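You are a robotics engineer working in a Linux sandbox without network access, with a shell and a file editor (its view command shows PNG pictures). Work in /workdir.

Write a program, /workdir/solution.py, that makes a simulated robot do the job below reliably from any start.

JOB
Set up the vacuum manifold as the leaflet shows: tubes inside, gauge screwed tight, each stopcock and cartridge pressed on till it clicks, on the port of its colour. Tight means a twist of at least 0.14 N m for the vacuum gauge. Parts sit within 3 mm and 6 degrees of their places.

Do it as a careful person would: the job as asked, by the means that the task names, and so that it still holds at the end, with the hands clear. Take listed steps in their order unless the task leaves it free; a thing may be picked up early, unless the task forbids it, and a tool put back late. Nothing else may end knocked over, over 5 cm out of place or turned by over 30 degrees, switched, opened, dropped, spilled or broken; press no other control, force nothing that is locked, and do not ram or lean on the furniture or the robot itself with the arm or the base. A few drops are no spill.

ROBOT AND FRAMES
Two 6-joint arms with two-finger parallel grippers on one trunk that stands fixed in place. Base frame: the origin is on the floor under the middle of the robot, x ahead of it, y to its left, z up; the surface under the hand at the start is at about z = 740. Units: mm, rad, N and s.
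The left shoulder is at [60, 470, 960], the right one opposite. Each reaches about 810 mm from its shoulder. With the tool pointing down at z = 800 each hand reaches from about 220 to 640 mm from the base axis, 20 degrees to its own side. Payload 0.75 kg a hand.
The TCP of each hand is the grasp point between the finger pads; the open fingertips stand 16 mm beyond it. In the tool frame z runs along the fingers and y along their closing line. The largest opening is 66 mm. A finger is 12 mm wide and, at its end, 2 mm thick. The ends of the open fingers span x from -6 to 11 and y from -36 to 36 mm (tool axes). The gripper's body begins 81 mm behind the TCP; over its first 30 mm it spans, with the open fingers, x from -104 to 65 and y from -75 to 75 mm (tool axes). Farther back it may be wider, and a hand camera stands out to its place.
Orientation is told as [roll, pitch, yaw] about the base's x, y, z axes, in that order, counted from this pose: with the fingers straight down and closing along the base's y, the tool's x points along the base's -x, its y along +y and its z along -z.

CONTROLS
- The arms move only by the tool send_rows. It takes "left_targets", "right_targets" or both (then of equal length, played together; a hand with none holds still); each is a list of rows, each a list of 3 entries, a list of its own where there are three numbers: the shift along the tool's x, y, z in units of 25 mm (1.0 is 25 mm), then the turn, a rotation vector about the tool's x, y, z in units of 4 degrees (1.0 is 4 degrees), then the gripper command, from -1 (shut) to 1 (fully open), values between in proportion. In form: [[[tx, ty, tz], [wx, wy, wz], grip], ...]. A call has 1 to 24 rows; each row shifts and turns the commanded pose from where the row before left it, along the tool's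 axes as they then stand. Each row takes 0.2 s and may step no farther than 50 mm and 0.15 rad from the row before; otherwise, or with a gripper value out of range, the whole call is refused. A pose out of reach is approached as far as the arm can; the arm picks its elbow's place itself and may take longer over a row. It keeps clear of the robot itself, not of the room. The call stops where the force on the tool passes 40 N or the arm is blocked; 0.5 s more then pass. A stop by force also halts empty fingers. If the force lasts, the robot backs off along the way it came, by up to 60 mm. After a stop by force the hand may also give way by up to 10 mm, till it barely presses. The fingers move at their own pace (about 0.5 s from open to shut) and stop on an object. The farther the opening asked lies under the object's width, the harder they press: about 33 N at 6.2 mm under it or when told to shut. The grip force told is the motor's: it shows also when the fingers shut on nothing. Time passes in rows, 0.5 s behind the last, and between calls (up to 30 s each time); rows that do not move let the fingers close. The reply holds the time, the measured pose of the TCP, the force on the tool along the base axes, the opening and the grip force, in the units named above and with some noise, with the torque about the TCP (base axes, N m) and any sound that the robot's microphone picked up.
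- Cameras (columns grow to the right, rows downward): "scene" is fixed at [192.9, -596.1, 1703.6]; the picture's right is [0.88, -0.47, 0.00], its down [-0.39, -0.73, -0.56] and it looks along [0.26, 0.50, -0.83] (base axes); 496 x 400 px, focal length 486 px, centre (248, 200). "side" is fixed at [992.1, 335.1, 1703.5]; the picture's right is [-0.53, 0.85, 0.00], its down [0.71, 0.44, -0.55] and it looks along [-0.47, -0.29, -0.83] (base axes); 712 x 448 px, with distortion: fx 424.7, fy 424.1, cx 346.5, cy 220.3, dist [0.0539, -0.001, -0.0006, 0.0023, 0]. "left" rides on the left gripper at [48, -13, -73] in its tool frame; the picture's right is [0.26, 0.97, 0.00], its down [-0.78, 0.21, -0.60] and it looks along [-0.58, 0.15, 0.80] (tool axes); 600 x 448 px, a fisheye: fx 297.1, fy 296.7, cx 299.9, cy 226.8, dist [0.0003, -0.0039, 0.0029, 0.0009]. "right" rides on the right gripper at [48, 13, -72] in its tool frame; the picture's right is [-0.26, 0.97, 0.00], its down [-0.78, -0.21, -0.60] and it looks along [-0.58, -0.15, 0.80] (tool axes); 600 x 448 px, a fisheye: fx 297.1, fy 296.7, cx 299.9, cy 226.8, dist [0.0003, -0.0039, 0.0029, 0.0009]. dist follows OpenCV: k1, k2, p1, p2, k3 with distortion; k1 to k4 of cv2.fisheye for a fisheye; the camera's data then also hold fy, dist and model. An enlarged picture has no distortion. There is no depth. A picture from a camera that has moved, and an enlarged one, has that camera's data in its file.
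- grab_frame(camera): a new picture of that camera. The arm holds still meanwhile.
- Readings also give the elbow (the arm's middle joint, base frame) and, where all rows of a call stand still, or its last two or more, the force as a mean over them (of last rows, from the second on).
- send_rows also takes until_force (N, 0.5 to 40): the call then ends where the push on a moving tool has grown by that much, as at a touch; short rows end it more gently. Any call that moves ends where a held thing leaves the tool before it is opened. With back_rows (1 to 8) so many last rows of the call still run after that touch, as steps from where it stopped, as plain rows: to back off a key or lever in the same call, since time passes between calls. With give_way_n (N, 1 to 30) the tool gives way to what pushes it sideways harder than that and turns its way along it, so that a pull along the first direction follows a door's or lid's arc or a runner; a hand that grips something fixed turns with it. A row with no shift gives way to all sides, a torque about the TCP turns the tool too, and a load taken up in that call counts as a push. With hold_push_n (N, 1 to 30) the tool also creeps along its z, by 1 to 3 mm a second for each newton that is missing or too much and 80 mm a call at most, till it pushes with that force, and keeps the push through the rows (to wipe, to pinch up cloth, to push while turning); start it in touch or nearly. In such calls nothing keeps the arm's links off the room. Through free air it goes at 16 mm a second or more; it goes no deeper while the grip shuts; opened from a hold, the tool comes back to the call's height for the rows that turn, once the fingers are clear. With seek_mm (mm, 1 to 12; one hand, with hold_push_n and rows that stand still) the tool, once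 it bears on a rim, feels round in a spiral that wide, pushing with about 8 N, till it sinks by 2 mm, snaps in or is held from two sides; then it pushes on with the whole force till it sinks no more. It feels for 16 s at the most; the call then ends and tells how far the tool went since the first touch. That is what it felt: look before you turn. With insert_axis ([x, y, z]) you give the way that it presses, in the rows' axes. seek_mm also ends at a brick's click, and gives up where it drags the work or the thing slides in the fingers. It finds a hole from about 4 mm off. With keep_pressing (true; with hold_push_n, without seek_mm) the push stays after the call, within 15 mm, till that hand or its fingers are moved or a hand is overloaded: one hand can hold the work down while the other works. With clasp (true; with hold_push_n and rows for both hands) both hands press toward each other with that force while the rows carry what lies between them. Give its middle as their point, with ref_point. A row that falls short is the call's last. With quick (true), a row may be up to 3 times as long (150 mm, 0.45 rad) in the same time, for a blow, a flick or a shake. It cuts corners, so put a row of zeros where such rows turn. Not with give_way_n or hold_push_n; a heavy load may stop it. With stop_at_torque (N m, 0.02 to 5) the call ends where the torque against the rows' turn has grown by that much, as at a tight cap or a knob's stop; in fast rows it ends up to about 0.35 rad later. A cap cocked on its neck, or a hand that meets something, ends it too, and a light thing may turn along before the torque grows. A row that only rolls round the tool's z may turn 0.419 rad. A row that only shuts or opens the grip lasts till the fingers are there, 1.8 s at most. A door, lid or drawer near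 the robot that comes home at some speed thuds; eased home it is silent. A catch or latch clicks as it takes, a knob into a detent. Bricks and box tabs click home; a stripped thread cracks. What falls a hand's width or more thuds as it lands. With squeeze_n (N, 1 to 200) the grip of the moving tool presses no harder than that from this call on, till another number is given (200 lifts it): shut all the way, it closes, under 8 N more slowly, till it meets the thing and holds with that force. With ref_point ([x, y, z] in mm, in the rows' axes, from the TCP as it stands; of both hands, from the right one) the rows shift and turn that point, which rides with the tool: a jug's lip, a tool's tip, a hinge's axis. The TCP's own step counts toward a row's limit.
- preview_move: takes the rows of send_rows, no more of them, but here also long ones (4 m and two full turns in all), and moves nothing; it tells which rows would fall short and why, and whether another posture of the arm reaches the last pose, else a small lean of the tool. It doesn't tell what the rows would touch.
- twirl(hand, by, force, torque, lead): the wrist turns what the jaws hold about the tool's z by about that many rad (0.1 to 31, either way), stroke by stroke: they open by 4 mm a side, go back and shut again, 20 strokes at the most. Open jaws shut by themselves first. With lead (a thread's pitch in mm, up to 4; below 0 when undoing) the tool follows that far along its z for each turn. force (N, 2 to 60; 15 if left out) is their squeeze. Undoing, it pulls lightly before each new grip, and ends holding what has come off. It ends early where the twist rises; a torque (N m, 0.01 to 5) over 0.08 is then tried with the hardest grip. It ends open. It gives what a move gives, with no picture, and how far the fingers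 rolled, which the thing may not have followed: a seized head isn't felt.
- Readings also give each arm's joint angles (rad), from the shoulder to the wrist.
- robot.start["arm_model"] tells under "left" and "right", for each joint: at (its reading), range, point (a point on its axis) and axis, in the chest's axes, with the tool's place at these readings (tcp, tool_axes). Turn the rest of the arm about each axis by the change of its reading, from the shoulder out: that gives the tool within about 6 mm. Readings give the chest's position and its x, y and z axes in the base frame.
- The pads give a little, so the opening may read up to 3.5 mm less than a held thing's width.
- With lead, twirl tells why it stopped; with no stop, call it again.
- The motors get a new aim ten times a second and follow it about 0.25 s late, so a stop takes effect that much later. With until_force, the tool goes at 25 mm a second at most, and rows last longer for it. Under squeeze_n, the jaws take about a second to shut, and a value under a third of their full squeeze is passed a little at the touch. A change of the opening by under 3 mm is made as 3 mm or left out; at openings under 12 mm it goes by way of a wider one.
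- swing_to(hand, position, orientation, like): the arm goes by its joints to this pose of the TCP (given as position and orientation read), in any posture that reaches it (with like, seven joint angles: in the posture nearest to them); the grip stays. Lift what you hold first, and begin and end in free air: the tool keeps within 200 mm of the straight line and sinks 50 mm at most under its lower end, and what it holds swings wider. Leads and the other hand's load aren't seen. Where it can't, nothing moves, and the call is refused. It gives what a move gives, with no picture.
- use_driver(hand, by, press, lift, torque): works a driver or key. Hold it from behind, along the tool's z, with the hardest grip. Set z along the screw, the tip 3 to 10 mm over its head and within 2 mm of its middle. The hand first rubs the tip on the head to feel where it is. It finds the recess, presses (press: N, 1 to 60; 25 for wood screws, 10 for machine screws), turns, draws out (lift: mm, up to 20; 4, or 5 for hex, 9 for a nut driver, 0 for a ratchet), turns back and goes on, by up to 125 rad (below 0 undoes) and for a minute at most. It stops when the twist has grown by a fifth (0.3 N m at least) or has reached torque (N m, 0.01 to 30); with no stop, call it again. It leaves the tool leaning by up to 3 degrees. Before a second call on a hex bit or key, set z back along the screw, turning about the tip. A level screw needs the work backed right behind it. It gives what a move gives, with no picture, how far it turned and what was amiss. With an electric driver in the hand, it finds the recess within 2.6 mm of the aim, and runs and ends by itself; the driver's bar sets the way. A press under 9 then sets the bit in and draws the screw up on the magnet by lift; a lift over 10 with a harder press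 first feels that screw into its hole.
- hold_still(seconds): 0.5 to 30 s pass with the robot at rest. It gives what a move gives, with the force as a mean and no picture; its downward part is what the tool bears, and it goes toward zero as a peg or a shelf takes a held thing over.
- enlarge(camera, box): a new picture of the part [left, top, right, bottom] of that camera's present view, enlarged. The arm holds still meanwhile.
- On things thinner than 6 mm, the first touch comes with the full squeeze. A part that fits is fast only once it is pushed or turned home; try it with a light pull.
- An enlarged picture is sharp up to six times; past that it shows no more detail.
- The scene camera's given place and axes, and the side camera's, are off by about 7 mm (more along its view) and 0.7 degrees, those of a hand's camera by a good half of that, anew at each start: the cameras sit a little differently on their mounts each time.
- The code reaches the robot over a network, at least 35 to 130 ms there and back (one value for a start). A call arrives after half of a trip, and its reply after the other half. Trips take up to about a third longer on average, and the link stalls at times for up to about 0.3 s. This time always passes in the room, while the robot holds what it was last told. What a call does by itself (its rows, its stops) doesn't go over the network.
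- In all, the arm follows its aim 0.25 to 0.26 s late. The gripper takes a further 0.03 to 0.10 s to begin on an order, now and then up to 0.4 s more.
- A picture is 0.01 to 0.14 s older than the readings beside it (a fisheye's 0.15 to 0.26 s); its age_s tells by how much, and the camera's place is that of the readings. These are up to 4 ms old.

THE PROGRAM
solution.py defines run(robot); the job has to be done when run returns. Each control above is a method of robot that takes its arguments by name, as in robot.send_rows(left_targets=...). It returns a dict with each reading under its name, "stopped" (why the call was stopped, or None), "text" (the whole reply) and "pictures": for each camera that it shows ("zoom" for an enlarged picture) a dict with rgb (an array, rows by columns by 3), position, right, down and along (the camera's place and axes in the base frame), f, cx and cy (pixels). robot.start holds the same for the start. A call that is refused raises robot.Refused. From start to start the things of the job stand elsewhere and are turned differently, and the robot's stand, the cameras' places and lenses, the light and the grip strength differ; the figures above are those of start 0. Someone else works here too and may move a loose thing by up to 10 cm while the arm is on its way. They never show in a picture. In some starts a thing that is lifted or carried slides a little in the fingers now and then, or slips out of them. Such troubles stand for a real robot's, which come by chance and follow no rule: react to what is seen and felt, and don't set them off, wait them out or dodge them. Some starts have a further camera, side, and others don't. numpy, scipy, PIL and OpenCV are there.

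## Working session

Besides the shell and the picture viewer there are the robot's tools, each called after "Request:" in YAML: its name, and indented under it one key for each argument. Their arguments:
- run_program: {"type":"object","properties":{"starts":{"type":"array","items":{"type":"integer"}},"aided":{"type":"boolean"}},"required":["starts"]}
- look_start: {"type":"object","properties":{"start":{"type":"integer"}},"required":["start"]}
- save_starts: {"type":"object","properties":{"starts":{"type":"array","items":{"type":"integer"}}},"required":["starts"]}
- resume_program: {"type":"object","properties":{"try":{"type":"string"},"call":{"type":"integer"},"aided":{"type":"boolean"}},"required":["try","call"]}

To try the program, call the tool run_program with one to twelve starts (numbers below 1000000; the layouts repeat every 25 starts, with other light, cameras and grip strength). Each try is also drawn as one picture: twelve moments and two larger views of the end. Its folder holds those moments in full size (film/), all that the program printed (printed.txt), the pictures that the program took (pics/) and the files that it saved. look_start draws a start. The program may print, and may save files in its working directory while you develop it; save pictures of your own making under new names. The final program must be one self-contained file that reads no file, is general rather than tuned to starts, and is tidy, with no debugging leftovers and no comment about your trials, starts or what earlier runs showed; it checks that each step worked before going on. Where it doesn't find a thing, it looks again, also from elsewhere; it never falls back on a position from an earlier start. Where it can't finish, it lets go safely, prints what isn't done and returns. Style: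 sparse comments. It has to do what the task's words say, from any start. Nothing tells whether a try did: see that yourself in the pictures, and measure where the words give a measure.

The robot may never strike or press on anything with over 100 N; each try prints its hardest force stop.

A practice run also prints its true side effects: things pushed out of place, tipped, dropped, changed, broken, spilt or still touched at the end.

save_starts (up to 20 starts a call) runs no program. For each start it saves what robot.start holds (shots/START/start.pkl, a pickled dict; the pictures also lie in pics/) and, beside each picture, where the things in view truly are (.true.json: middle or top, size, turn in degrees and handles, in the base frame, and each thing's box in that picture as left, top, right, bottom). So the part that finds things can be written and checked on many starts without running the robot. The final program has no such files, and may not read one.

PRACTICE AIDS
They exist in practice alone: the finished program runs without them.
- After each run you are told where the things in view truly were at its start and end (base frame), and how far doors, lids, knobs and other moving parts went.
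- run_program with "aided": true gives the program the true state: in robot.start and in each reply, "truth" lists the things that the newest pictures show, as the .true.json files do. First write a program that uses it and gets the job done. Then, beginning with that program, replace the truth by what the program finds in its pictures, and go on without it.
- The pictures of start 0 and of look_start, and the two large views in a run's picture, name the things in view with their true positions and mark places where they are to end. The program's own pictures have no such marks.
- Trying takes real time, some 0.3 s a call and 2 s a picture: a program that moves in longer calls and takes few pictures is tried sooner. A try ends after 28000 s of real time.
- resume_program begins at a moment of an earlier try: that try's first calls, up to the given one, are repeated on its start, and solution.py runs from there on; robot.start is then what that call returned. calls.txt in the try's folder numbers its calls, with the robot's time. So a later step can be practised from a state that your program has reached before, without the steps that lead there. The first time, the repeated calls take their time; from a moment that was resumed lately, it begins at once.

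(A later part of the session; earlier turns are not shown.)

```bash
cd /workdir; cat src/a_geometry.py src/b_shapes.py
```

```text
"""Sets up the vacuum manifold: carrier, tubes, lid, gauge, stopcocks, cartridges.

Things are found by fitting their edges to the hand cameras' pictures, and the same fits calibrate the arms.
Lengths are in mm, poses are 4 x 4 matrices, headings and tilts are in degrees.
"""
import itertools

import cv2
import numpy as np
from scipy.optimize import linear_sum_assignment
from scipy.spatial import ConvexHull
from scipy.spatial.transform import Rotation

TABLE = 740.0
UP = np.array([0.0, 0.0, 1.0])
DOWN = np.diag([-1.0, 1.0, -1.0])


class Failed(Exception):
    """A step cannot be finished."""


# ---------------------------------------------------------------- geometry

def rot(vector):
    return cv2.Rodrigues(np.array(vector, float))[0]


def rotvec(R):
    axis = np.array([R[2, 1] - R[1, 2], R[0, 2] - R[2, 0], R[1, 0] - R[0, 1]]) / 2
    sine, cosine = np.linalg.norm(axis), (np.trace(R) - 1) / 2
    if cosine < -0.9:
        return Rotation.from_matrix(R).as_rotvec()
    return axis * (np.arctan2(sine, cosine) / sine if sine > 1e-12 else 1.0)


def pose(R, position):
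    T = np.eye(4)
    T[:3, :3], T[:3, 3] = R, position
    return T


def inv(T):
    return pose(T[:3, :3].T, -T[:3, :3].T @ T[:3, 3])


def shift(x=0.0, y=0.0, z=0.0):
    return pose(np.eye(3), [x, y, z])


def spin(degrees):
    return pose(rot([0, 0, np.radians(degrees)]), [0, 0, 0])


def twist(step):
    return pose(rot(step[3:]), step[:3])


def untwist(T):
    return np.r_[T[:3, 3], rotvec(T[:3, :3])]


def apply(T, points):
    return np.asarray(points, float) @ T[:3, :3].T + T[:3, 3]


def unit(v):
    return v / (np.linalg.norm(v, axis=-1, keepdims=True) + 1e-12)


def wrap(degrees):
    return (degrees + 180) % 360 - 180


def yaw_of(T):
    return np.degrees(np.arctan2(T[1, 0], T[0, 0]))


def lean_of(T):
    return np.degrees(np.arccos(np.clip(T[2, 2], -1, 1)))


def level(T):
    return shift(*T[:3, 3]) @ spin(yaw_of(T))


def tool(heading, tilt, position=(0, 0, 0)):
    """A tool pose whose fingers lean from straight down toward the heading."""
    return pose(rot([0, 0, np.radians(heading)]) @ rot([0, -np.radians(tilt), 0]) @ DOWN, position)


def between(A, B, share):
    turn = rotvec(A[:3, :3].T @ B[:3, :3])
    return pose(A[:3, :3] @ rot(turn * share), A[:3, 3] + (B[:3, 3] - A[:3, 3]) * share)


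def apart(A, B):
    """Distance (mm) and angle (rad) between two poses."""
    step = untwist(inv(A) @ B)
    return np.linalg.norm(step[:3]), np.linalg.norm(step[3:])


# ---------------------------------------------------------------- shapes

class Shape:
    """Edges to look for, and convex solids (as planes) that hide edges or stand in the way."""

    def __init__(self, pitch=2.5):
        self.pitch, self.weight = pitch, 1.0
        self.points, self.dirs, self.weights = np.zeros((0, 3)), np.zeros((0, 3)), np.zeros(0)
        self.flanks, self.solids, self.glass = [], [], []

    def faint(self, weight):
        """Edges added from here on count this much."""
        self.weight = weight
        return self

    def edge(self, points, dirs, weights=None):
        self.points = np.vstack([self.points, points])
        self.dirs = np.vstack([self.dirs, dirs])
        self.weights = np.r_[self.weights, np.full(len(points), self.weight) if weights is None else weights]
        return self

    def steps(self, length):
        count = max(2, int(length / self.pitch))
        return (np.arange(count) + 0.5) / count

    def line(self, a, b):
        span = np.subtract(b, a, dtype=float)
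        steps = self.steps(np.linalg.norm(span))
        return self.edge(a + np.outer(steps, span), np.tile(unit(span), (len(steps), 1)))

    def ring(self, z, r, x=0.0, y=0.0):
        angle = 2 * np.pi * self.steps(2 * np.pi * r)
        c, s = np.cos(angle), np.sin(angle)
        return self.edge(np.c_[x + r * c, y + r * s, z + 0 * c], np.c_[-s, c, 0 * c])

    def rect(self, x0, x1, y0, y1, z, corner=0.0):
        for x, y in ((x0, y0), (x1, y1)):
            self.line((x0 + corner, y, z), (x1 - corner, y, z)).line((x, y0 + corner, z), (x, y1 - corner, z))
        return self

    def posts(self, x0, x1, y0, y1, z0, z1):
        for x, y in itertools.product((x0, x1), (y0, y1)):
            self.line((x, y, z0), (x, y, z1))
        return self

    def flank(self, z0, z1, r, x=0.0, y=0.0):
        """The two sides of an upright cylinder, wherever it is seen from."""
        self.flanks += [(x, y, z0 + (z1 - z0) * step, r, self.weight) for step in self.steps(z1 - z0)]
        return self

    def box(self, x0, x1, y0, y1, z0, z1, glass=False):
        planes = np.c_[np.vstack([-np.eye(3), np.eye(3)]), [x0, y0, z0, -x1, -y1, -z1]]
        (self.glass if glass else self.solids).append(planes)
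        return self

    def drum(self, z0, z1, r, x=0.0, y=0.0, glass=False):
        angle = np.arange(12) * np.pi / 6
        c, s = np.cos(angle), np.sin(angle)
        planes = np.vstack([np.c_[c, s, 0 * c, -(0.97 * r + c * x + s * y)], [0, 0, -1, z0], [0, 0, 1, -z1]])
        (self.glass if glass else self.solids).append(planes)
        return self

    def rod(self, z0, z1, r, x=0.0, y=0.0):
        return self.drum(z0, z1, r, x, y).flank(z0, z1, r, x, y).ring(z0, r, x, y).ring(z1, r, x, y)

    def hull(self, points):
        self.solids.append(np.unique(ConvexHull(points).equations.round(6), axis=0))
        return self

    def add(self, other, x=0.0, y=0.0, z=0.0):
        offset = np.array([x, y, z], float)
        for mine, theirs in ((self.solids, other.solids), (self.glass, other.glass)):
            mine += [np.c_[p[:, :3], p[:, 3] - p[:, :3] @ offset] for p in theirs]
        self.flanks += [(a + x, b + y, c + z, r, weight) for a, b, c, r, weight in other.flanks]
        return self.edge(other.points + offset, other.dirs, other.weights)

    def corners(self):
        """Some points on the outside, down to the foot."""
        points = self.points[::8]
        return np.vstack([points, points * [1, 1, 0]])

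    def opaque(self):
        shape = Shape()
        shape.solids = self.solids + self.glass
        return shape

    def outline(self, eye):
        """Points, directions and weights of the edges as they lie for this eye."""
        x, y, z, r, weights = np.reshape(self.flanks, (-1, 5)).T
        toward = np.arctan2(eye[1] - y, eye[0] - x)
        spread = np.arccos(np.minimum(r / np.hypot(eye[0] - x, eye[1] - y), 1))
        sides = [np.c_[x + r * np.cos(a), y + r * np.sin(a), z] for a in (toward - spread, toward + spread)]
        return (np.vstack([self.points] + sides), np.vstack([self.dirs, np.tile(UP, (2 * len(x), 1))]),
                np.r_[self.weights, weights, weights])

    def hides(self, points, eye, grow):
        hidden = np.zeros(len(points), bool)
        for planes in self.solids:
            start = points @ planes[:, :3].T + planes[:, 3] - grow
            slope = planes[:, :3] @ eye + planes[:, 3] - grow - start
            slope[np.abs(slope) < 1e-9] = 1e-9
            cross = -start / slope
            hidden |= np.where(slope < 0, cross, 0).max(1).clip(0) < np.where(slope > 0, cross, 1).min(1).clip(None, 1)
        return hidden

    def distance(self, points):
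        """A lower bound on the distance from the nearest point to the solids."""
        return min([(points @ p[:, :3].T + p[:, 3]).max(1).min() for p in self.solids + self.glass], default=np.inf)


def finger_edges(gap):
    shape = Shape(1.3)
    for side in (1, -1):
        y = side * gap / 2
        shape.line((4, y, 16), (-4, y, 16))
        shape.line((5.25, y + side * 3.04, 14), (13.2, y + side * 19.9, -25))
        shape.line((-5.45, y + side * 0.09, 14), (-25.15, y + side * 5.61, -40))
    return shape


# Cuts through a finger: z, least and greatest x, inner and outer y beyond half the opening.
FINGER = [(16, -5, 5, 0, 2.2), (-25, -19.7, 13.2, 4, 19.9), (-33, -22.6, 25, 5, 30), (-62, -33, 25, 7.8, 34)]


def finger_corners(gap, side, cuts):
    return [(x, side * (gap / 2 + y), z) for z, x0, x1, y0, y1 in cuts for x in (x0, x1) for y in (y0, y1)]


def finger_solids(gap):
    shape = Shape()
    for side, i in itertools.product((1, -1), range(len(FINGER) - 1)):
        shape.hull(finger_corners(gap, side, FINGER[i:i + 2]))
    return shape


def hand_points(gap, lens):
    """Points on the outside of a gripper with its cameras."""
    cuts = [np.array(a) + (np.array(b) - a) * t
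            for a, b, n in zip(FINGER, FINGER[1:], (8, 1, 3)) for t in np.arange(n + 1) / n]
    fingers = finger_corners(gap, 1, cuts) + finger_corners(gap, -1, cuts)
    body = list(itertools.product((-30, 0, 30), np.linspace(-75, 75, 7), (-81, -111)))
    housing = list(itertools.product((-104, -70), (-25, 0, 25), (-95, -140)))
    camera = lens + np.array(list(itertools.product((-12, 3, 18), (-14, 0, 14), (7, -18))))
    return np.vstack([fingers, body, housing, camera])


PORTS = [(-100.0 + 35 * i, -15.0) for i in range(5)]
GAUGE_PORT = (100.0, -15.0)
PORT_TOP = 47.0
RIM = 105.0
TANK_FLOOR = 8.0
LID_PLUG = 13.0
HOLE_TOP = 51.0
KNOB = (0.0, 18.0, 77.0)
BAR = (-3.0, -15.2, 29.0)


def tank_shape():
    shape = Shape().rect(-130, 130, -58, 58, RIM).rect(-121.4, 121.4, -49.1, 49.1, RIM).faint(0.5)
    for a, b in itertools.product((-110, 110), (-40, 40)):
        shape.rect(a - 10, a + 10, b - 10, b + 10, 1.5)
    for wall in ((-130, -122, -58, 58), (122, 130, -58, 58), (-130, 130, -58, -50), (-130, 130, 50, 58)):
        shape.box(*wall, 0, RIM, glass=True).box(*wall, RIM - 2, RIM)
    return shape


def carrier_shape():
    shape = Shape().rect(-119, 119, -47, 47, 4, corner=9).box(-119, 119, -47, 47, 0, 4)
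    for x, y in PORTS:
        shape.ring(HOLE_TOP, 8.7, x, y)
    block = (-117, 57, -31, 1)
    shape.rect(*block, HOLE_TOP).box(*block, 4, HOLE_TOP).faint(0.6).posts(*block, 4, HOLE_TOP)
    x, y = KNOB[:2]
    shape.flank(4, 66, 6, x, y).drum(4, 70, 6, x, y).flank(70, 89.5, 9, x, y).drum(70, 89.5, 9, x, y)
    return shape.ring(92, 6.5, x, y).drum(89, 92, 6.5, x, y)


def lid_shape():
    shape = Shape().rect(-130, 130, -58, 58, 21, corner=4).box(-130, 130, -58, 58, LID_PLUG, 21)
    for (x, y), outer, inner in zip(PORTS + [GAUGE_PORT], [8.4] * 5 + [9.9], [4.6] * 5 + [6.6]):
        shape.faint(1.0).rod(36, PORT_TOP, outer, x, y).faint(0.5).ring(PORT_TOP, inner, x, y)
    bar = (-114.5, 120, -29.9, -0.5)
    return shape.rect(*bar, 36, corner=3).box(*bar, 21, 36).box(-121, 121, -49, 49, 0, LID_PLUG)


def rack_shape(x0, x1, height):
    shape = Shape().rect(x0, x1, -22, 22, height).box(x0, x1, -22, 22, 0, height)
    return shape.faint(0.6).rect(x0, x1, -22, 22, 0).posts(x0, x1, -22, 22, 0, height)


class Kind:
    """A kind of part, standing upright with its foot at the origin."""

    def __init__(self, name, shape, length, radius, grip, slots, foot, paint=None):
        self.name, self.shape, self.length, self.radius = name, shape, length, radius
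        self.grip, self.slots, self.foot, self.paint = grip, slots, foot, paint


SLOTS = [-80.0, -40.0, 0.0, 40.0, 80.0]
TUBE = Kind('tube', Shape(1.5).faint(0.4).drum(0, 85, 8, glass=True).flank(8, 62, 8).rod(62, 78.2, 8).flank(78.2, 85, 8)
            .ring(85, 8), 85, 8, 70, SLOTS, 5)
STOPCOCK = Kind('stopcock', Shape(1.2).rod(9, 35, 7).drum(0, 9, 2).box(-8.5, 9.5, -3, 3, 16, 24)
                .drum(12, 28.5, 1.87, 10.8).flank(14, 28, 1.87, 10.8), 35, 7, 25, SLOTS, 7, (32, 7))
CARTRIDGE = Kind('cartridge', Shape(1.5).rod(39, 61, 7.85).rod(73, 75, 10.45).ring(75, 6.7)
                 .drum(10, 73, 7.75).drum(0, 10, 2, glass=True), 75, 7.75, 55, SLOTS, 5, (50, 7.85))
GAUGE = Kind('gauge', Shape(1.5).drum(23, 41.5, 20).flank(23, 41.5, 20).ring(23, 20).ring(43.4, 18)
             .drum(0, 10, 4.8).drum(10, 23, 8),
             43.4, 20, 32, [137.0], 7)
```

```bash
cd /workdir; cat src/c_vision.py
```

```text
# ---------------------------------------------------------------- vision

class View:
    """A picture, the camera's pose, and the (shape, pose in the camera, margin) of what may block the sight."""

    def __init__(self, picture, camera=np.eye(4)):
        self.camera, self.blockers = camera, []
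        self.rgb = picture['rgb'].astype(np.float32)
        self.image = cv2.GaussianBlur(np.sqrt(self.rgb * 255), (0, 0), 0.7)
        self.size = np.array(self.rgb.shape[1::-1])
        self.focal = np.array([picture['f'], picture.get('fy', picture['f'])])
        self.centre = np.array([picture['cx'], picture['cy']]) - 0.5
        self.dist = picture['dist'] if picture.get('model') == 'fisheye' else None

    def project(self, points):
        if self.dist is None:
            return points[..., :2] / np.maximum(points[..., 2:], 1e-3) * self.focal + self.centre
        r = np.hypot(points[..., 0], points[..., 1]) + 1e-9
        angle = np.arctan2(r, points[..., 2])
        bent = angle * np.polyval([*self.dist[::-1], 1], np.minimum(angle, 1.3) ** 2)
        return points[..., :2] * (bent / r)[..., None] * self.focal + self.centre

    def sample(self, pixels, image=None):
        pixels = pixels.astype(np.float32)
        return cv2.remap(self.image if image is None else image, pixels[..., 0], pixels[..., 1],
                         cv2.INTER_LINEAR, borderMode=cv2.BORDER_REPLICATE)

    def sees(self, points):
        pixels = self.project(points)
        seen = (points[:, 2] > 5) & (pixels > 4).all(1) & (pixels < self.size - 5).all(1)
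        for shape, X, margin in self.blockers:
            seen[seen] = ~shape.hides(apply(inv(X), points[seen]), inv(X)[:3, 3], margin)
        return seen

    def edges(self, shape, X):
        """The shape's edges in sight: points, pixels, normals, weights, and their share of all that face the camera."""
        eye = inv(X)[:3, 3]
        points, dirs, weights = shape.outline(eye)
        facing = ~shape.hides(points, eye, -0.3)
        seen = facing & self.sees(apply(X, points))
        points, dirs, weights = points[seen], dirs[seen], weights[seen]
        pixels = self.project(apply(X, points))
        normals = unit(self.project(apply(X, points + 0.05 * dirs)) - pixels)[:, ::-1] * [1, -1]
        keep = np.unique((pixels // 4) @ [1, 1000] * 4 + direction_bins(normals) // 2, return_index=True)[1]
        return points[keep], pixels[keep], normals[keep], weights[keep], seen.sum() / max(facing.sum(), 1)

    def nearest_edge(self, pixels, normals, span, floor):
        """How far along each normal the likeliest edge lies, and whether there is one."""
        steps = np.arange(-span - 2, span + 3.0)
        across = pixels[:, None] + steps[None, :, None] * normals[:, None]
        along = (normals[:, ::-1] * [1, -1])[:, None]
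        profile = sum(self.sample(across + k * along) for k in (-1.5, 0, 1.5)) / 3
        slope = np.linalg.norm(profile[:, 2:] - profile[:, :-2], axis=-1) / 2
        before, here, after = slope[:, :-2], slope[:, 1:-1], slope[:, 2:]
        peaks = (here >= before) & (here > after) & (here > floor)
        merit = peaks * np.sqrt(here) * np.exp(-(steps[2:-2] / span) ** 2)
        best = np.arange(len(pixels)), merit.argmax(1)
        bend = np.minimum(before[best] - 2 * here[best] + after[best], -1e-6)
        found = peaks[best]
        return found * (steps[2:-2][best[1]] + (before[best] - after[best]) / (2 * bend)), found

    def colour(self, points):
        """Median colour at the points in sight, with the cast of the light taken out; None if they are hidden."""
        seen = self.sees(points)
        if not seen.any():
            return None
        return np.median(self.sample(self.project(points[seen])[None], self.rgb)[0], axis=0) / self.white()

    def white(self):
        pixels = self.rgb[::6, ::6].reshape(-1, 3) + 1
        grey = pixels[(pixels.min(1) > 0.6 * pixels.max(1)) & (pixels.max(1) > 50) & (pixels.max(1) < 245)]
        return np.median(grey / grey.mean(1, keepdims=True), axis=0) if len(grey) > 50 else np.ones(3)


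class Fit:
    """The pose X of a shape in the camera; score is the share of its edge points in sight that lie on an edge."""

    def __init__(self, view, shape, X, sigma, spans=(14, 10, 7, 5, 4, 3, 3), frame=np.eye(4), floor=2.0):
        self.X, self.score, self.share, self.count, self.info = X, 0.0, 0.0, 0, np.zeros((6, 6))
        prior, back = inv(X @ frame), inv(frame)
        stiffness = np.diag(1 / np.square(sigma if len(sigma) == 6 else np.repeat(sigma, 3)))
        for span in spans:
            points, pixels, normals, weights, self.share = view.edges(shape, self.X)
            if len(points) < 8:
                self.score = 0.0
                return
            offset, found = view.nearest_edge(pixels, normals, span, floor)
            goal, scale = pixels + offset[:, None] * normals, max(span / 4, 0.7)
            nudged = [view.project(apply(self.X @ frame @ twist(step) @ back, points)) for step in 1e-4 * np.eye(6)]
            slopes = ((np.array(nudged) - pixels) * normals).sum(2).T / 1e-4
            for _ in range(3):
                error = ((goal - view.project(apply(self.X, points))) * normals).sum(1)
                weight = found * weights / (1 + (error / scale) ** 2) ** 2 / (2 * scale) ** 2
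                self.info = slopes.T @ (weight[:, None] * slopes)
                pull = slopes.T @ (weight * error) - stiffness @ untwist(prior @ self.X @ frame)
                self.X = self.X @ frame @ twist(np.linalg.solve(self.info + stiffness, pull)) @ back
            hits = found & (np.abs(error) < 1.1)
            self.score, self.count = hits @ weights / weights.sum(), hits.sum()


def edge_maps(image, full=6.0):
    """Eight blurred maps of how clear an edge is, one for each direction of its normal."""
    gx, gy = cv2.Sobel(image, -1, 1, 0) / 8, cv2.Sobel(image, -1, 0, 1) / 8
    slopes = [np.linalg.norm(gx * np.cos(a) + gy * np.sin(a), axis=-1) for a in np.arange(8) * np.pi / 8]
    maps = []
    for k in range(8):
        clear = cv2.dilate(np.clip((slopes[k] - slopes[(k + 4) % 8]) / full, 0, 1), np.ones((3, 3)))
        clear = cv2.GaussianBlur(clear, (0, 0), 1.5)
        maps.append(clear - cv2.blur(clear, (25, 25)))
    return np.array(maps)


def direction_bins(normals):
    return np.round(np.arctan2(normals[:, 1], normals[:, 0]) * 8 / np.pi).astype(int) % 8


def search(view, shape, height, centre, radius, yaws, count=8):
    """The likeliest poses in the room of a shape that stands level at this height."""
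    cell, pad = 2.0, 90
    half = int(radius / cell) + pad
    grid = np.stack(np.meshgrid(*[np.arange(-half, half + 1) * cell + c for c in centre[:2]]), -1)
    keep = (shape.dirs[:, 2] == 0) & (shape.points[:, 2] > 1) & ~shape.hides(shape.points, np.array([0, 0, 1e4]), -0.3)
    keep = np.flatnonzero(keep)[::max(1, keep.sum() // 130)]
    points, dirs, weights = shape.points[keep], shape.dirs[keep], shape.weights[keep].tolist()
    maps = {}
    for z in np.unique(points[:, 2]):
        plane = apply(inv(view.camera), np.dstack([grid, np.full(grid.shape[:2], height + z)]))
        seen = view.sees(plane[::4, ::4].reshape(-1, 3)).reshape(plane[::4, ::4].shape[:2]).astype(np.float32)
        seen = cv2.erode(cv2.resize(seen, grid.shape[1::-1]), np.ones((5, 5)))
        maps[z] = edge_maps(view.sample(view.project(plane))) * seen
    width = 2 * (half - pad) + 1
    found = []
    for yaw in yaws:
        cells = np.round(apply(spin(yaw), points)[:, :2] / cell).astype(int) + pad
        bins = direction_bins(apply(spin(yaw + 90), dirs))
        total = sum(weight * maps[z][k, j:j + width:2, i:i + width:2]
                    for z, k, (i, j), weight in zip(points[:, 2], bins, cells, weights))
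        for _ in range(3):
            j, i = np.unravel_index(total.argmax(), total.shape)
            found.append((total[j, i], *grid[2 * j + pad, 2 * i + pad], yaw))
            total[max(j - 4, 0):j + 5, max(i - 4, 0):i + 5] = -np.inf
    best = []
    for _, x, y, yaw in sorted(found, reverse=True):
        if len(best) < count and all(np.hypot(x - a, y - b) > 15 or abs(wrap(yaw - c)) > 8 for a, b, c in best):
            best.append((x, y, yaw))
    return [shift(x, y, height) @ spin(yaw) for x, y, yaw in best]


def best_guesses(view, shape, X, guesses, count):
    """Of many poses of a shape near X, those whose edges fall best on the picture's."""
    maps = np.pad(edge_maps(cv2.pyrDown(view.image), 10.0), ((0, 0), (1, 1), (1, 1)))
    points, _, normals, weights, _ = view.edges(shape, X)
    bins, merits = direction_bins(normals), []
    for guess in guesses:
        i, j = (view.project(apply(guess, points)) / 2 + 1.5).astype(int).clip(0, np.array(maps.shape[:0:-1]) - 1).T
        merits.append(maps[bins, j, i] @ weights)
    return [guesses[i] for i in np.argsort(merits)[::-1][:count]]


def saturation(rgb):
    return 1 - (rgb.min() + 4) / (rgb.max() + 4)


def hue(rgb):
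    return np.arctan2(np.sqrt(3) * (rgb[1] - rgb[2]), 2 * rgb[0] - rgb[1] - rgb[2])
```

```bash
cd /workdir; cat src/d_arm.py src/e_room.py
```

```text
# ---------------------------------------------------------------- arms

JOINTS = [0, 1, 3, 4, 5, 6]
AXES = np.eye(3)[[2, 1, 1, 0, 1, 0]]  # with the arm stretched out along x
STIFFNESS = np.array([90, 122, 230, 43, 80, 20.0])  # N m / rad
FRICTION = np.array([3, 18.3, 6.3, 2.3, 4, 2.6]) / 1000  # rad
SAG = 6.0  # N at the wrist that the motors leave to the joints' springs
OPEN = 66.0
PINCH = 12.0  # the fingers bear on a thing this far beyond the TCP


class Stopped(Failed):
    """The robot cut a move short."""


class Arm:
    """Kinematics, calibration and command of one arm; q holds the joint angles of the pose that is read."""

    def __init__(self, robot, side):
        self.robot, self.side = robot, side
        start = robot.start
        model = start['arm_model'][side]
        points = np.vstack([np.array(model['point'])[[1, 3, 5]], model['tcp']]) + start['chest position']
        self.shoulder, self.links = points[0], np.linalg.norm(np.diff(points, axis=0), axis=1)
        self.pivots = self.shoulder + np.outer(np.r_[0, np.cumsum(self.links)][[0, 0, 1, 2, 2, 2]], [1, 0, 0])
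        self.rest = tool(0, 90, self.shoulder + [self.links.sum(), 0, 0])
        self.wrist = np.array([0, 0, -self.links[2]])
        zero = self.angles(pose(np.array(model['tool_axes']).T, points[3])) - np.array(model['at'])[JOINTS]
        self.limits = np.array(model['range'])[JOINTS] + (zero * AXES[:, 1])[:, None]
        self.offsets, self.flange, self.bias = np.zeros(6), np.eye(4), np.zeros(6)
        self.grip, self.load, self.push, self.held, self.sense = OPEN, 0.0, 0.0, None, np.zeros(6)
        self.take(start)
        self.aim = self.felt_aim()
        picture = start['pictures'][side]
        axes = Rotation.from_matrix(np.c_[picture['right'], picture['down'], picture['along']]).as_matrix()
        self.lens = inv(self.reading) @ pose(axes, picture['position'])
        self.fisheye = View(picture)

    def chain(self, q):
        T, axes, pivots = np.eye(4), [], []
        for axis, pivot, angle in zip(AXES, self.pivots, q):
            axes.append(T[:3, :3] @ axis)
            pivots.append(apply(T, pivot))
            R = rot(axis * angle)
            T = T @ pose(R, pivot - R @ pivot)
        return T @ self.rest, np.array(axes), np.array(pivots)

    def angles(self, T):
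        """Joint angles of the ideal arm at the pose T, elbow up; the arm stretches out where T is too far."""
        reach = apply(T, self.wrist) - self.shoulder
        a, b, d = *self.links[:2], np.linalg.norm(reach)
        rise = np.arcsin(reach[2] / d)
        bend = np.arccos(np.clip([(a * a + d * d - b * b) / (2 * a * d), (b * b + d * d - a * a) / (2 * b * d)], -1, 1))
        waist = np.arctan2(reach[1], reach[0])
        shoulder, pitch = -rise - bend[0], -rise + bend[1]
        R = rot([0, -pitch, 0]) @ rot([0, 0, -waist]) @ T[:3, :3] @ self.rest[:3, :3].T
        return np.array([waist, shoulder, pitch - shoulder, np.arctan2(R[1, 0], -R[2, 0]),
                         np.arccos(np.clip(R[0, 0], -1, 1)), np.arctan2(R[0, 1], R[0, 2])])

    def place(self, q=None):
        """Where the tool truly is at the readings q."""
        return self.chain((self.q if q is None else q) + self.offsets)[0] @ self.flange

    def solve(self, T):
        return self.angles(T @ inv(self.flange)) - self.offsets

    def stretch(self, T):
        return np.linalg.norm(apply(T @ inv(self.flange), self.wrist) - self.shoulder)

    def ease(self, T):
        """Positive where T is reached clear of full stretch, of the joints' ends and of the wrist's singularity."""
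        q = self.solve(T)
        room = np.minimum(q - self.limits[:, 0], self.limits[:, 1] - q).min() - 0.1
        return min((595 - self.stretch(T)) / 30, (q[4] - 0.25) / 0.3, room / 0.2, (1.7 - abs(q[3])) / 0.5)

    def bearing(self, point):
        return np.degrees(np.arctan2(point[1] - self.shoulder[1], point[0] - self.shoulder[0]))

    def take(self, reply):
        self.reply = reply
        turn = Rotation.from_euler('xyz', reply[self.side + '_orientation']).as_matrix()
        self.reading = pose(turn @ DOWN, reply[self.side + '_position'])
        self.q = self.angles(self.reading)
        self.gap = reply[self.side + '_finger_gap']

    def give(self, q, force, point=None):
        """How far the joints' springs give under a force at a point (the wrist, if none is named)."""
        _, axes, pivots = self.chain(q)
        levers = (pivots[4] if point is None else point) - pivots
        return np.cross(axes, levers) @ force / 1000 / STIFFNESS

    def felt_aim(self):
        """The commanded pose, worked out from the motors' load."""
        force = self.reply.get(self.side + '_mean force') or self.reply[self.side + '_contact_force']
        torque = self.chain(self.q)[1] @ self.reply[self.side + '_wrist_torque'] / STIFFNESS
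        return self.chain(self.q + self.give(self.q, SAG * UP - force) - torque)[0]

    def lead(self, q, sense, push=0.0):
        """The command that holds the joints at q while they slide in this sense and the fingers push downward."""
        pinch = apply(self.chain(q)[0], [0, 0, PINCH])
        return q + self.give(q, SAG * UP) + self.give(q, (self.load - push) * UP, pinch) + FRICTION * sense + self.bias

    def rows_to(self, command):
        goal, start = self.chain(command)[0], self.aim
        far, angle = apart(start, goal)
        count = int(max(far / 45, angle / 0.14)) + 1
        rows = []
        for i in range(count):
            T = between(start, goal, (i + 1) / count)
            step = untwist(inv(self.aim) @ T)
            rows.append([list(step[:3] / 25), list(np.degrees(step[3:]) / 4), 2 * self.grip / OPEN - 1])
            self.aim = T
        return rows

    def still(self, count):
        return [[[0, 0, 0], [0, 0, 0], 2 * self.grip / OPEN - 1]] * count

    def rows_along(self, path, push=0.0):
        """Rows that lead the joints through the path, with their friction taken up beforehand."""
        steps = np.diff([self.q, *path], axis=0)
        senses = np.clip(steps * min(len(path), 4) / 0.002, -1, 1)
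        rows = self.rows_to(self.lead(self.q, 0.7 * senses[0], self.push))
        for q, sense, force in zip(path, senses, np.broadcast_to(push, len(path))):
            rows += self.rows_to(self.lead(q, sense, force))
            self.push = force
        self.sense = np.where(np.abs(path[-1] - self.q) > 0.008, np.trunc(senses[-1]), 0)
        return rows

    def learn(self):
        """Corrects the command's drift, and the model of the joints' lag, by where a free move came to rest."""
        if not self.load:
            self.aim = between(self.aim, self.felt_aim(), 0.25)
        miss = self.angles(self.aim) - self.lead(self.q, self.sense)
        self.bias += 0.25 * np.clip(miss, -0.012, 0.012) * np.abs(self.sense)

    def line(self, goal, step, start=None):
        """Joint angles along a straight line of the tool."""
        start = self.place() if start is None else start
        far, angle = apart(start, goal)
        count = int(max(far, angle * 250) / step) + 1
        return [self.solve(between(start, goal, (i + 1) / count)) for i in range(count)]

    def outline(self, gap=None):
        """Points on the hand and on what it holds, in the tool's frame."""
        points = hand_points(self.gap if gap is None else gap, self.lens[:3, 3])
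        if self.held:
            points = np.vstack([points, apply(self.held.pose, self.held.corners)])
        return points


# ---------------------------------------------------------------- the room

class Thing:
    """A thing that stands level, with the parts that stand in it; spot is its x, y, z and yaw."""

    def __init__(self, name, body, turns=360):
        self.name, self.body, self.turns = name, body, turns
        self.parts, self.hues, self.spot, self.height, self.carried = {}, {}, None, TABLE, False

    @property
    def pose(self):
        return shift(*self.spot[:3]) @ spin(self.spot[3])

    def put(self, T):
        self.spot = np.array([T[0, 3], T[1, 3], self.height, yaw_of(T), self.height])

    def shape(self, without=None):
        shape = Shape().add(self.body)
        for key, (kind, position) in self.parts.items():
            if key != without:
                shape.add(kind.shape, *position)
        return shape

    def fill(self, kind):
        self.parts.update({(kind.name, i): (kind, (x, 0, kind.foot)) for i, x in enumerate(kind.slots)})
        return self


class Held:
    """What a hand holds: its shape, its pose in the tool's frame, and the point of it that is pinched."""

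    def __init__(self, name, shape, held_pose, point, corners):
        self.name, self.shape, self.pose, self.point, self.corners = name, shape, held_pose, point, corners
        self.cover = shape.opaque()


class Room:
    """What is known of the things, and the sightings from which their places and the arms' errors are estimated."""

    def __init__(self, arms):
        self.arms, self.sightings = arms, []
        self.tank = Thing('tank', tank_shape(), 180)
        self.carrier = Thing('tube carrier', carrier_shape())
        self.lid = Thing('lid', lid_shape())
        self.tubes = Thing('tube rack', rack_shape(-105, 105, 32.5), 180).fill(TUBE)
        self.cocks = Thing('stopcock rack', rack_shape(-103, 167, 16)).fill(STOPCOCK).fill(GAUGE)
        self.cartridges = Thing('cartridge rack', rack_shape(-105, 105, 27.6), 180).fill(CARTRIDGE)
        self.things = [self.tank, self.carrier, self.lid, self.cocks, self.cartridges, self.tubes]

    def standing(self):
        return [thing for thing in self.things if thing.spot is not None and not thing.carried]

    def obstacles(self, skip=(), without=None):
        """A function that tells how near some points come to the table and to the things."""
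        solids = [(inv(thing.pose), thing.shape(without)) for thing in self.standing() if thing not in skip]

        def clearance(points, table=True):
            least = points[:, 2].min() - TABLE if table else np.inf
            for T, shape in solids:
                local = apply(T, points)
                near = local[(np.abs(local - [20, 0, 60]) < [200, 110, 130]).all(1)]
                if len(near):
                    least = min(least, shape.distance(near))
            return least
        return clearance

    def record(self, arm, thing, fit):
        spread = np.linalg.inv(fit.info + np.diag([1e-4] * 3 + [1] * 3)) + np.diag([1.0] * 3 + [0.003 ** 2] * 3)
        self.sightings = self.sightings[-89:] + [(arm, arm.q.copy(), thing.spot, fit.X, np.linalg.inv(spread))]
        self.calibrate()

    def calibrate(self):
        spots = list({id(spot): spot for _, _, spot, _, _ in self.sightings}.values())
        size = 12 * len(self.arms) + 4 * len(spots)
        column = {id(spot): 12 * len(self.arms) + 4 * i for i, spot in enumerate(spots)}
        sigma = np.r_[([0.015] * 6 + [4.0] * 3 + [0.025] * 3) * len(self.arms), [1e3, 1e3, 1.5, 1e2] * len(spots)]
        for round_ in range(4):
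            state = [np.r_[arm.offsets, untwist(arm.flange)] for arm in self.arms]
            state += [[0, 0, spot[2] - spot[4], 0] for spot in spots]
            normal, pull = np.diag(sigma ** -2), -np.concatenate(state) / sigma ** 2
            for arm, q, spot, X, weight in self.sightings:
                T, axes, pivots = arm.chain(q + arm.offsets)
                T = T @ arm.flange
                stand = shift(*spot[:3]) @ spin(spot[3])
                error = untwist(inv(T @ arm.lens @ X) @ stand)
                turns = np.vstack([axes, np.zeros((3, 3)), T[:3, :3].T])
                moves = np.cross(turns, spot[:3] - np.vstack([pivots, np.tile(T[:3, 3], (6, 1))]))
                moves[6:9] = T[:3, :3].T
                turns = np.vstack([-turns, np.zeros((3, 3)), np.radians(UP)])
                moves = np.vstack([-moves, np.eye(3), np.zeros(3)])
                slopes = np.c_[moves @ stand[:3, :3], turns @ stand[:3, :3]]
                if round_:
                    weight = weight / (1 + error @ weight @ error / 12)
                index = np.r_[12 * self.arms.index(arm) + np.arange(12), column[id(spot)] + np.arange(4)]
                normal[np.ix_(index, index)] += slopes @ weight @ slopes.T
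                pull[index] -= slopes @ weight @ error
            step = np.linalg.solve(normal, pull)
            for i, arm in enumerate(self.arms):
                arm.offsets = arm.offsets + step[12 * i:12 * i + 6]
                arm.flange = arm.flange @ twist(step[12 * i + 6:12 * i + 12])
            for spot in spots:
                spot[:4] += step[column[id(spot)]:column[id(spot)] + 4]
```

```bash
cd /workdir; cat src/f_skills.py
```

```text
# ---------------------------------------------------------------- moving and looking

class Skills:
    """Moves and looks of both hands."""

    def __init__(self, robot):
        self.robot = robot
        self.left, self.right = self.arms = [Arm(robot, 'left'), Arm(robot, 'right')]
        self.room = Room(self.arms)
        self.heard = ''

    def call(self, control, **arguments):
        try:
            reply = getattr(self.robot, control)(**arguments)
        except self.robot.Refused as refusal:
            raise Failed(f'{control} was refused: {refusal}') from None
        for arm in self.arms:
            arm.take(reply)
        self.heard += reply['text']
        return reply

    def send(self, rows, **options):
        """Plays the rows of one hand or of both together."""
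        count = max(map(len, rows.values()))
        rows = {arm: mine + arm.still(count - len(mine)) for arm, mine in rows.items()}
        for first in range(0, count, 24):
            try:
                reply = self.call('send_rows', **{arm.side + '_targets': mine[first:first + 24]
                                                  for arm, mine in rows.items()}, **options)
                if reply['stopped']:
                    raise Stopped(reply['stopped'])
            except Failed:
                for arm in rows:
                    arm.aim = arm.felt_aim()
                raise

    def follow(self, arm, path, push=0.0, free=True):
        self.send({arm: arm.rows_along(path, push) + arm.still(1)})
        if free:
            arm.learn()

    def slide(self, arm, goal, step=8.0, push=0.0, free=True):
        self.follow(arm, arm.line(goal, step), push, free)

    def settle(self, arm, goal, point=(0, 0, PINCH), tolerance=0.8, tries=6):
        """Corrects the pose till a point that rides with the tool is at its goal."""
        for _ in range(tries):
            here = arm.place()
            miss = apply(goal, point) - apply(here, point)
            if np.hypot(*miss[:2]) < tolerance and abs(miss[2]) < 2.5 and apart(here, goal)[1] < 0.015:
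                return
            self.slide(arm, goal)

    def jaws(self, *openings, squeeze_n=200):
        """Sets the opening of each (arm, mm) with the joints' friction unloaded."""
        rows = {}
        for arm, opening in openings:
            rows[arm] = arm.rows_to(arm.lead(arm.q, 0.0))
            arm.grip, arm.push = opening, 0.0
            rows[arm] += arm.still(5 if squeeze_n == 200 else 8)
        self.send(rows, squeeze_n=squeeze_n)

    def travel(self, arm, goal, opening=None):
        """Goes to a pose by way of a height at which the hand and its load clear everything."""
        if arm.stretch(goal) > 600:
            raise Failed(f'the {arm.side} hand cannot reach {goal[:3, 3].round()}')
        clearance, points = self.room.obstacles(), arm.outline(max(arm.gap, opening or 0))
        start = arm.place()
        enough = min(15, clearance(apply(start, points)) - 1, clearance(apply(goal, points)) - 1)
        best = -np.inf, None
        for rise in (0, 20, 45, 80, 130):
            top = max(start[2, 3], goal[2, 3]) + rise
            over, above = (self.raised(arm, T, top if rise else T[2, 3]) for T in (start, goal))
            a, b = arm.solve(over), arm.solve(above)
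            count = int(max(apart(over, above)[0] / 22, np.abs(b - a).max() / 0.08)) + 2
            shares = np.linspace(0, 1, count + 1)[1:]
            path = [a + (b - a) * s for s in (shares + (1 - np.cos(np.pi * shares)) / 2) / 2]
            if rise:
                path = arm.line(over, 15) + path + arm.line(goal, 12, above)
            least = clearance(np.vstack([apply(arm.place(q), points) for q in path]))
            best = max(best, (least, path), key=lambda option: option[0])
            if least >= enough:
                break
        if best[0] < min(enough, 3):
            raise Failed(f'the {arm.side} hand has no clear way to {goal[:3, 3].round()}')
        if opening is not None:
            arm.grip = opening
        self.follow(arm, best[1])

    @staticmethod
    def raised(arm, T, height):
        """The pose T at this height, drawn in toward the shoulder as far as needed to reach it."""
        high = shift(z=height - T[2, 3]) @ T
        inward = unit((arm.shoulder - apply(high, arm.wrist)) * [1, 1, 0])
        for _ in range(40):
            if arm.stretch(high) <= max(590, arm.stretch(T)) + 0.01:
                break
            high = shift(*4 * inward) @ high
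        return high

    @staticmethod
    def home(arm):
        return tool(0, 0, arm.shoulder * [1, 0.9, 1] + [270, 0, 30])

    def park(self, arm):
        self.travel(arm, self.home(arm))

    def picture(self, arm, points=None):
        """A view of the hand's camera, enlarged round some points (in the camera's frame) if any are given."""
        if points is None:
            picture = self.robot.grab_frame(camera=arm.side)['pictures'][arm.side]
        else:
            size = arm.fisheye.size
            pixels = arm.fisheye.project(points).clip(0, size)
            low, high = pixels.min(0), pixels.max(0)
            side = np.clip((high - low).max() + 30, 120, size[1])
            corner = np.clip((low + high - side) / 2, 0, size - side)
            box = [int(corner[0]), int(corner[1]), int(corner[0] + side), int(corner[1] + side)]
            picture = self.robot.enlarge(camera=arm.side, box=box)['pictures']['zoom']
        view = View(picture, arm.place() @ arm.lens)
        view.blockers.append((finger_solids(arm.gap), inv(arm.lens), 0.8))
        return view

    def calibrate_lens(self, arm):
        """Finds where the camera sits on the hand from the outline of the open fingers."""
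        shape, X = finger_edges(arm.gap), inv(arm.lens)
        view = self.picture(arm, apply(X, shape.points))
        view.blockers = []
        guesses = [X @ shift(*step) for step in itertools.product(np.arange(-9, 10, 2.0), repeat=3)]
        fits = [Fit(view, shape, guess, (8, 0.005), floor=8) for guess in best_guesses(view, shape, X, guesses, 4)]
        fit = max(fits, key=lambda fit: fit.score)
        if fit.score > 0.8:
            arm.flange = arm.flange @ arm.lens @ fit.X
            arm.lens = inv(fit.X)
        return fit.score > 0.8

    def look_pose(self, arm, point, distance, tilts=(0, 12, 24, 36)):
        """A pose from which the point is seen past the fingertips."""
        sight = arm.lens[:3, 3] + distance * unit(np.array([-0.33, -0.006 * arm.lens[1, 3], 0.94]))
        headings = (0, 20, -20, 45, -45, 80, -80) if tilts[0] == 0 else arm.bearing(point) + np.array([-15, 0, 15])
        poses = [tool(heading, tilt, point) @ shift(*-sight) for tilt in tilts for heading in headings]
        return next((T for T in poses if arm.ease(T) > 0.4), max(poses, key=arm.ease))

    def add_blockers(self, arm, view, target):
        blockers = [(thing.shape(), inv(view.camera) @ thing.pose, 1.0)
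                    for thing in self.room.standing() if thing is not target]
        if arm.held:
            blockers.append((arm.held.cover, inv(arm.lens) @ arm.held.pose, 1.0))
        view.blockers = view.blockers[:1] + blockers

    @staticmethod
    def paints(view, X, rack):
        """Colours of the painted parts in a rack, by their keys."""
        eye, colours = inv(X)[:3, 3], {}
        for key, (kind, position) in rack.parts.items():
            if kind.paint:
                z, radius = kind.paint
                toward = np.degrees(np.arctan2(eye[1] - position[1], eye[0] - position[0]))
                points = np.array([apply(shift(*position) @ spin(toward + a), [radius, 0, z + dz])
                                   for a in (-45, -20, 0, 20, 45) for dz in (-1.5, 0, 1.5)])
                points = points[~rack.shape(key).hides(points, eye, 0.3)]
                colours[key] = view.colour(apply(X, points)) if len(points) > 4 else None
        return colours

    def colours(self, view, thing, X):
        """The colours in sight of the lid's ports or of the parts in a rack."""
        colours = {}
        if thing is self.room.lid:
            colours = {i: view.colour(apply(X, Shape().ring(PORT_TOP, 6.5, x, y).points))
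                       for i, (x, y) in enumerate(PORTS) if not thing.parts}
        elif thing in (self.room.cocks, self.room.cartridges):
            colours = self.paints(view, X, thing)
        return {key: colour for key, colour in colours.items() if colour is not None}

    def plausible(self, view, thing, fit):
        """Whether a fit is good, level and has colour where the thing has."""
        T = view.camera @ fit.X
        if fit.score < 0.6 or fit.count < 60 or lean_of(T) > 8 or abs(T[2, 3] - thing.height) > 22:
            return False
        vivid = [saturation(colour) > 0.3 for colour in self.colours(view, thing, fit.X).values()]
        return sum(vivid) >= 0.75 * len(vivid)

    def hunt(self, arm, view, thing, centre, radius, yaws):
        """Searches a view for the thing near a point; gives the fit, or None."""
        self.add_blockers(arm, view, thing)
        shape = thing.shape()
        fits = [Fit(view, shape, inv(view.camera) @ T, (15, 0.06))
                for T in search(view, shape, thing.height, centre, radius, yaws)]
        fits = [fit for fit in fits if fit.share > 0.55 and fit.score > 0.68 and self.plausible(view, thing, fit) and not any(
            np.linalg.norm((view.camera @ fit.X)[:2, 3] - other.spot[:2]) < 35
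            for other in self.room.standing() if other is not thing and other.height == thing.height)]
        return max(fits, key=lambda fit: fit.score * fit.share ** 0.5, default=None)

    def survey(self, arm, things, points):
        """Looks at one point after the other till all the things are found."""
        for point in points:
            missing = [thing for thing in things if thing.spot is None]
            if not missing:
                return
            self.travel(arm, self.look_pose(arm, [*point, TABLE], 340))
            view = self.picture(arm)
            for thing in missing:
                yaws = np.arange(-90 - thing.turns / 2, -90 + thing.turns / 2, 3.0)
                fit = self.hunt(arm, view, thing, point, 160, yaws)
                if fit:
                    thing.put(view.camera @ fit.X)
                    self.room.record(arm, thing, fit)
                    view.camera = arm.place() @ arm.lens

    def measure(self, arm, thing, view=None, blockers=()):
        """The thing's pose as the hand sees it from where it is, or None if it is not near its place."""
        shape = thing.shape()
        if view is None:
            view = self.picture(arm, apply(inv(arm.place() @ arm.lens) @ thing.pose, shape.points))
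        self.add_blockers(arm, view, thing)
        view.blockers += blockers
        X = inv(view.camera) @ thing.pose
        fit = Fit(view, shape, X, (5, 0.025))
        if fit.score < 0.7:
            guesses = [X @ shift(x, y) @ spin(yaw) for x, y, yaw in
                       itertools.product(range(-15, 16, 3), range(-15, 16, 3), (-3, 0, 3))]
            fits = [Fit(view, shape, guess, (5, 0.025)) for guess in best_guesses(view, shape, X, guesses, 4)]
            fit = max([fit] + fits, key=lambda fit: fit.score)
        if not self.plausible(view, thing, fit):
            return None
        self.room.record(arm, thing, fit)
        seen = arm.place() @ arm.lens @ fit.X
        far, angle = apart(seen, thing.pose)
        if far > 4 or angle > 0.03:
            self.room.sightings.pop()
            thing.put(seen)
            self.room.record(arm, thing, fit)
        for key, colour in self.colours(view, thing, fit.X).items():
            thing.hues[key] = thing.hues.get(key, 0) + saturation(colour) ** 2 * np.exp(1j * hue(colour))
        self.view, self.fit = view, fit
        return arm.place() @ arm.lens @ fit.X

    def locate(self, arm, thing):
        """Looks at the whole thing from above, and searches round about if it has been moved."""
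        centre, yaw = thing.spot[:2].copy(), thing.spot[3]
        middle = thing.height + 0.6 * thing.body.points[:, 2].max()
        for dx, dy, distance in ((0, 0, 260), (-40, 0, 340), (60, 0, 340), (0, 90, 320), (0, -90, 320)):
            self.travel(arm, self.look_pose(arm, [centre[0] + dx, centre[1] + dy, middle], distance), OPEN if not arm.held else None)
            seen = self.measure(arm, thing)
            if seen is not None:
                return seen
            view = self.picture(arm)
            fit = self.hunt(arm, view, thing, centre, 150, yaw + np.arange(-60, 61, 3.0))
            if fit:
                thing.put(view.camera @ fit.X)
                self.room.record(arm, thing, fit)
                return thing.pose
        raise Failed(f'the {thing.name} is not to be found')
```

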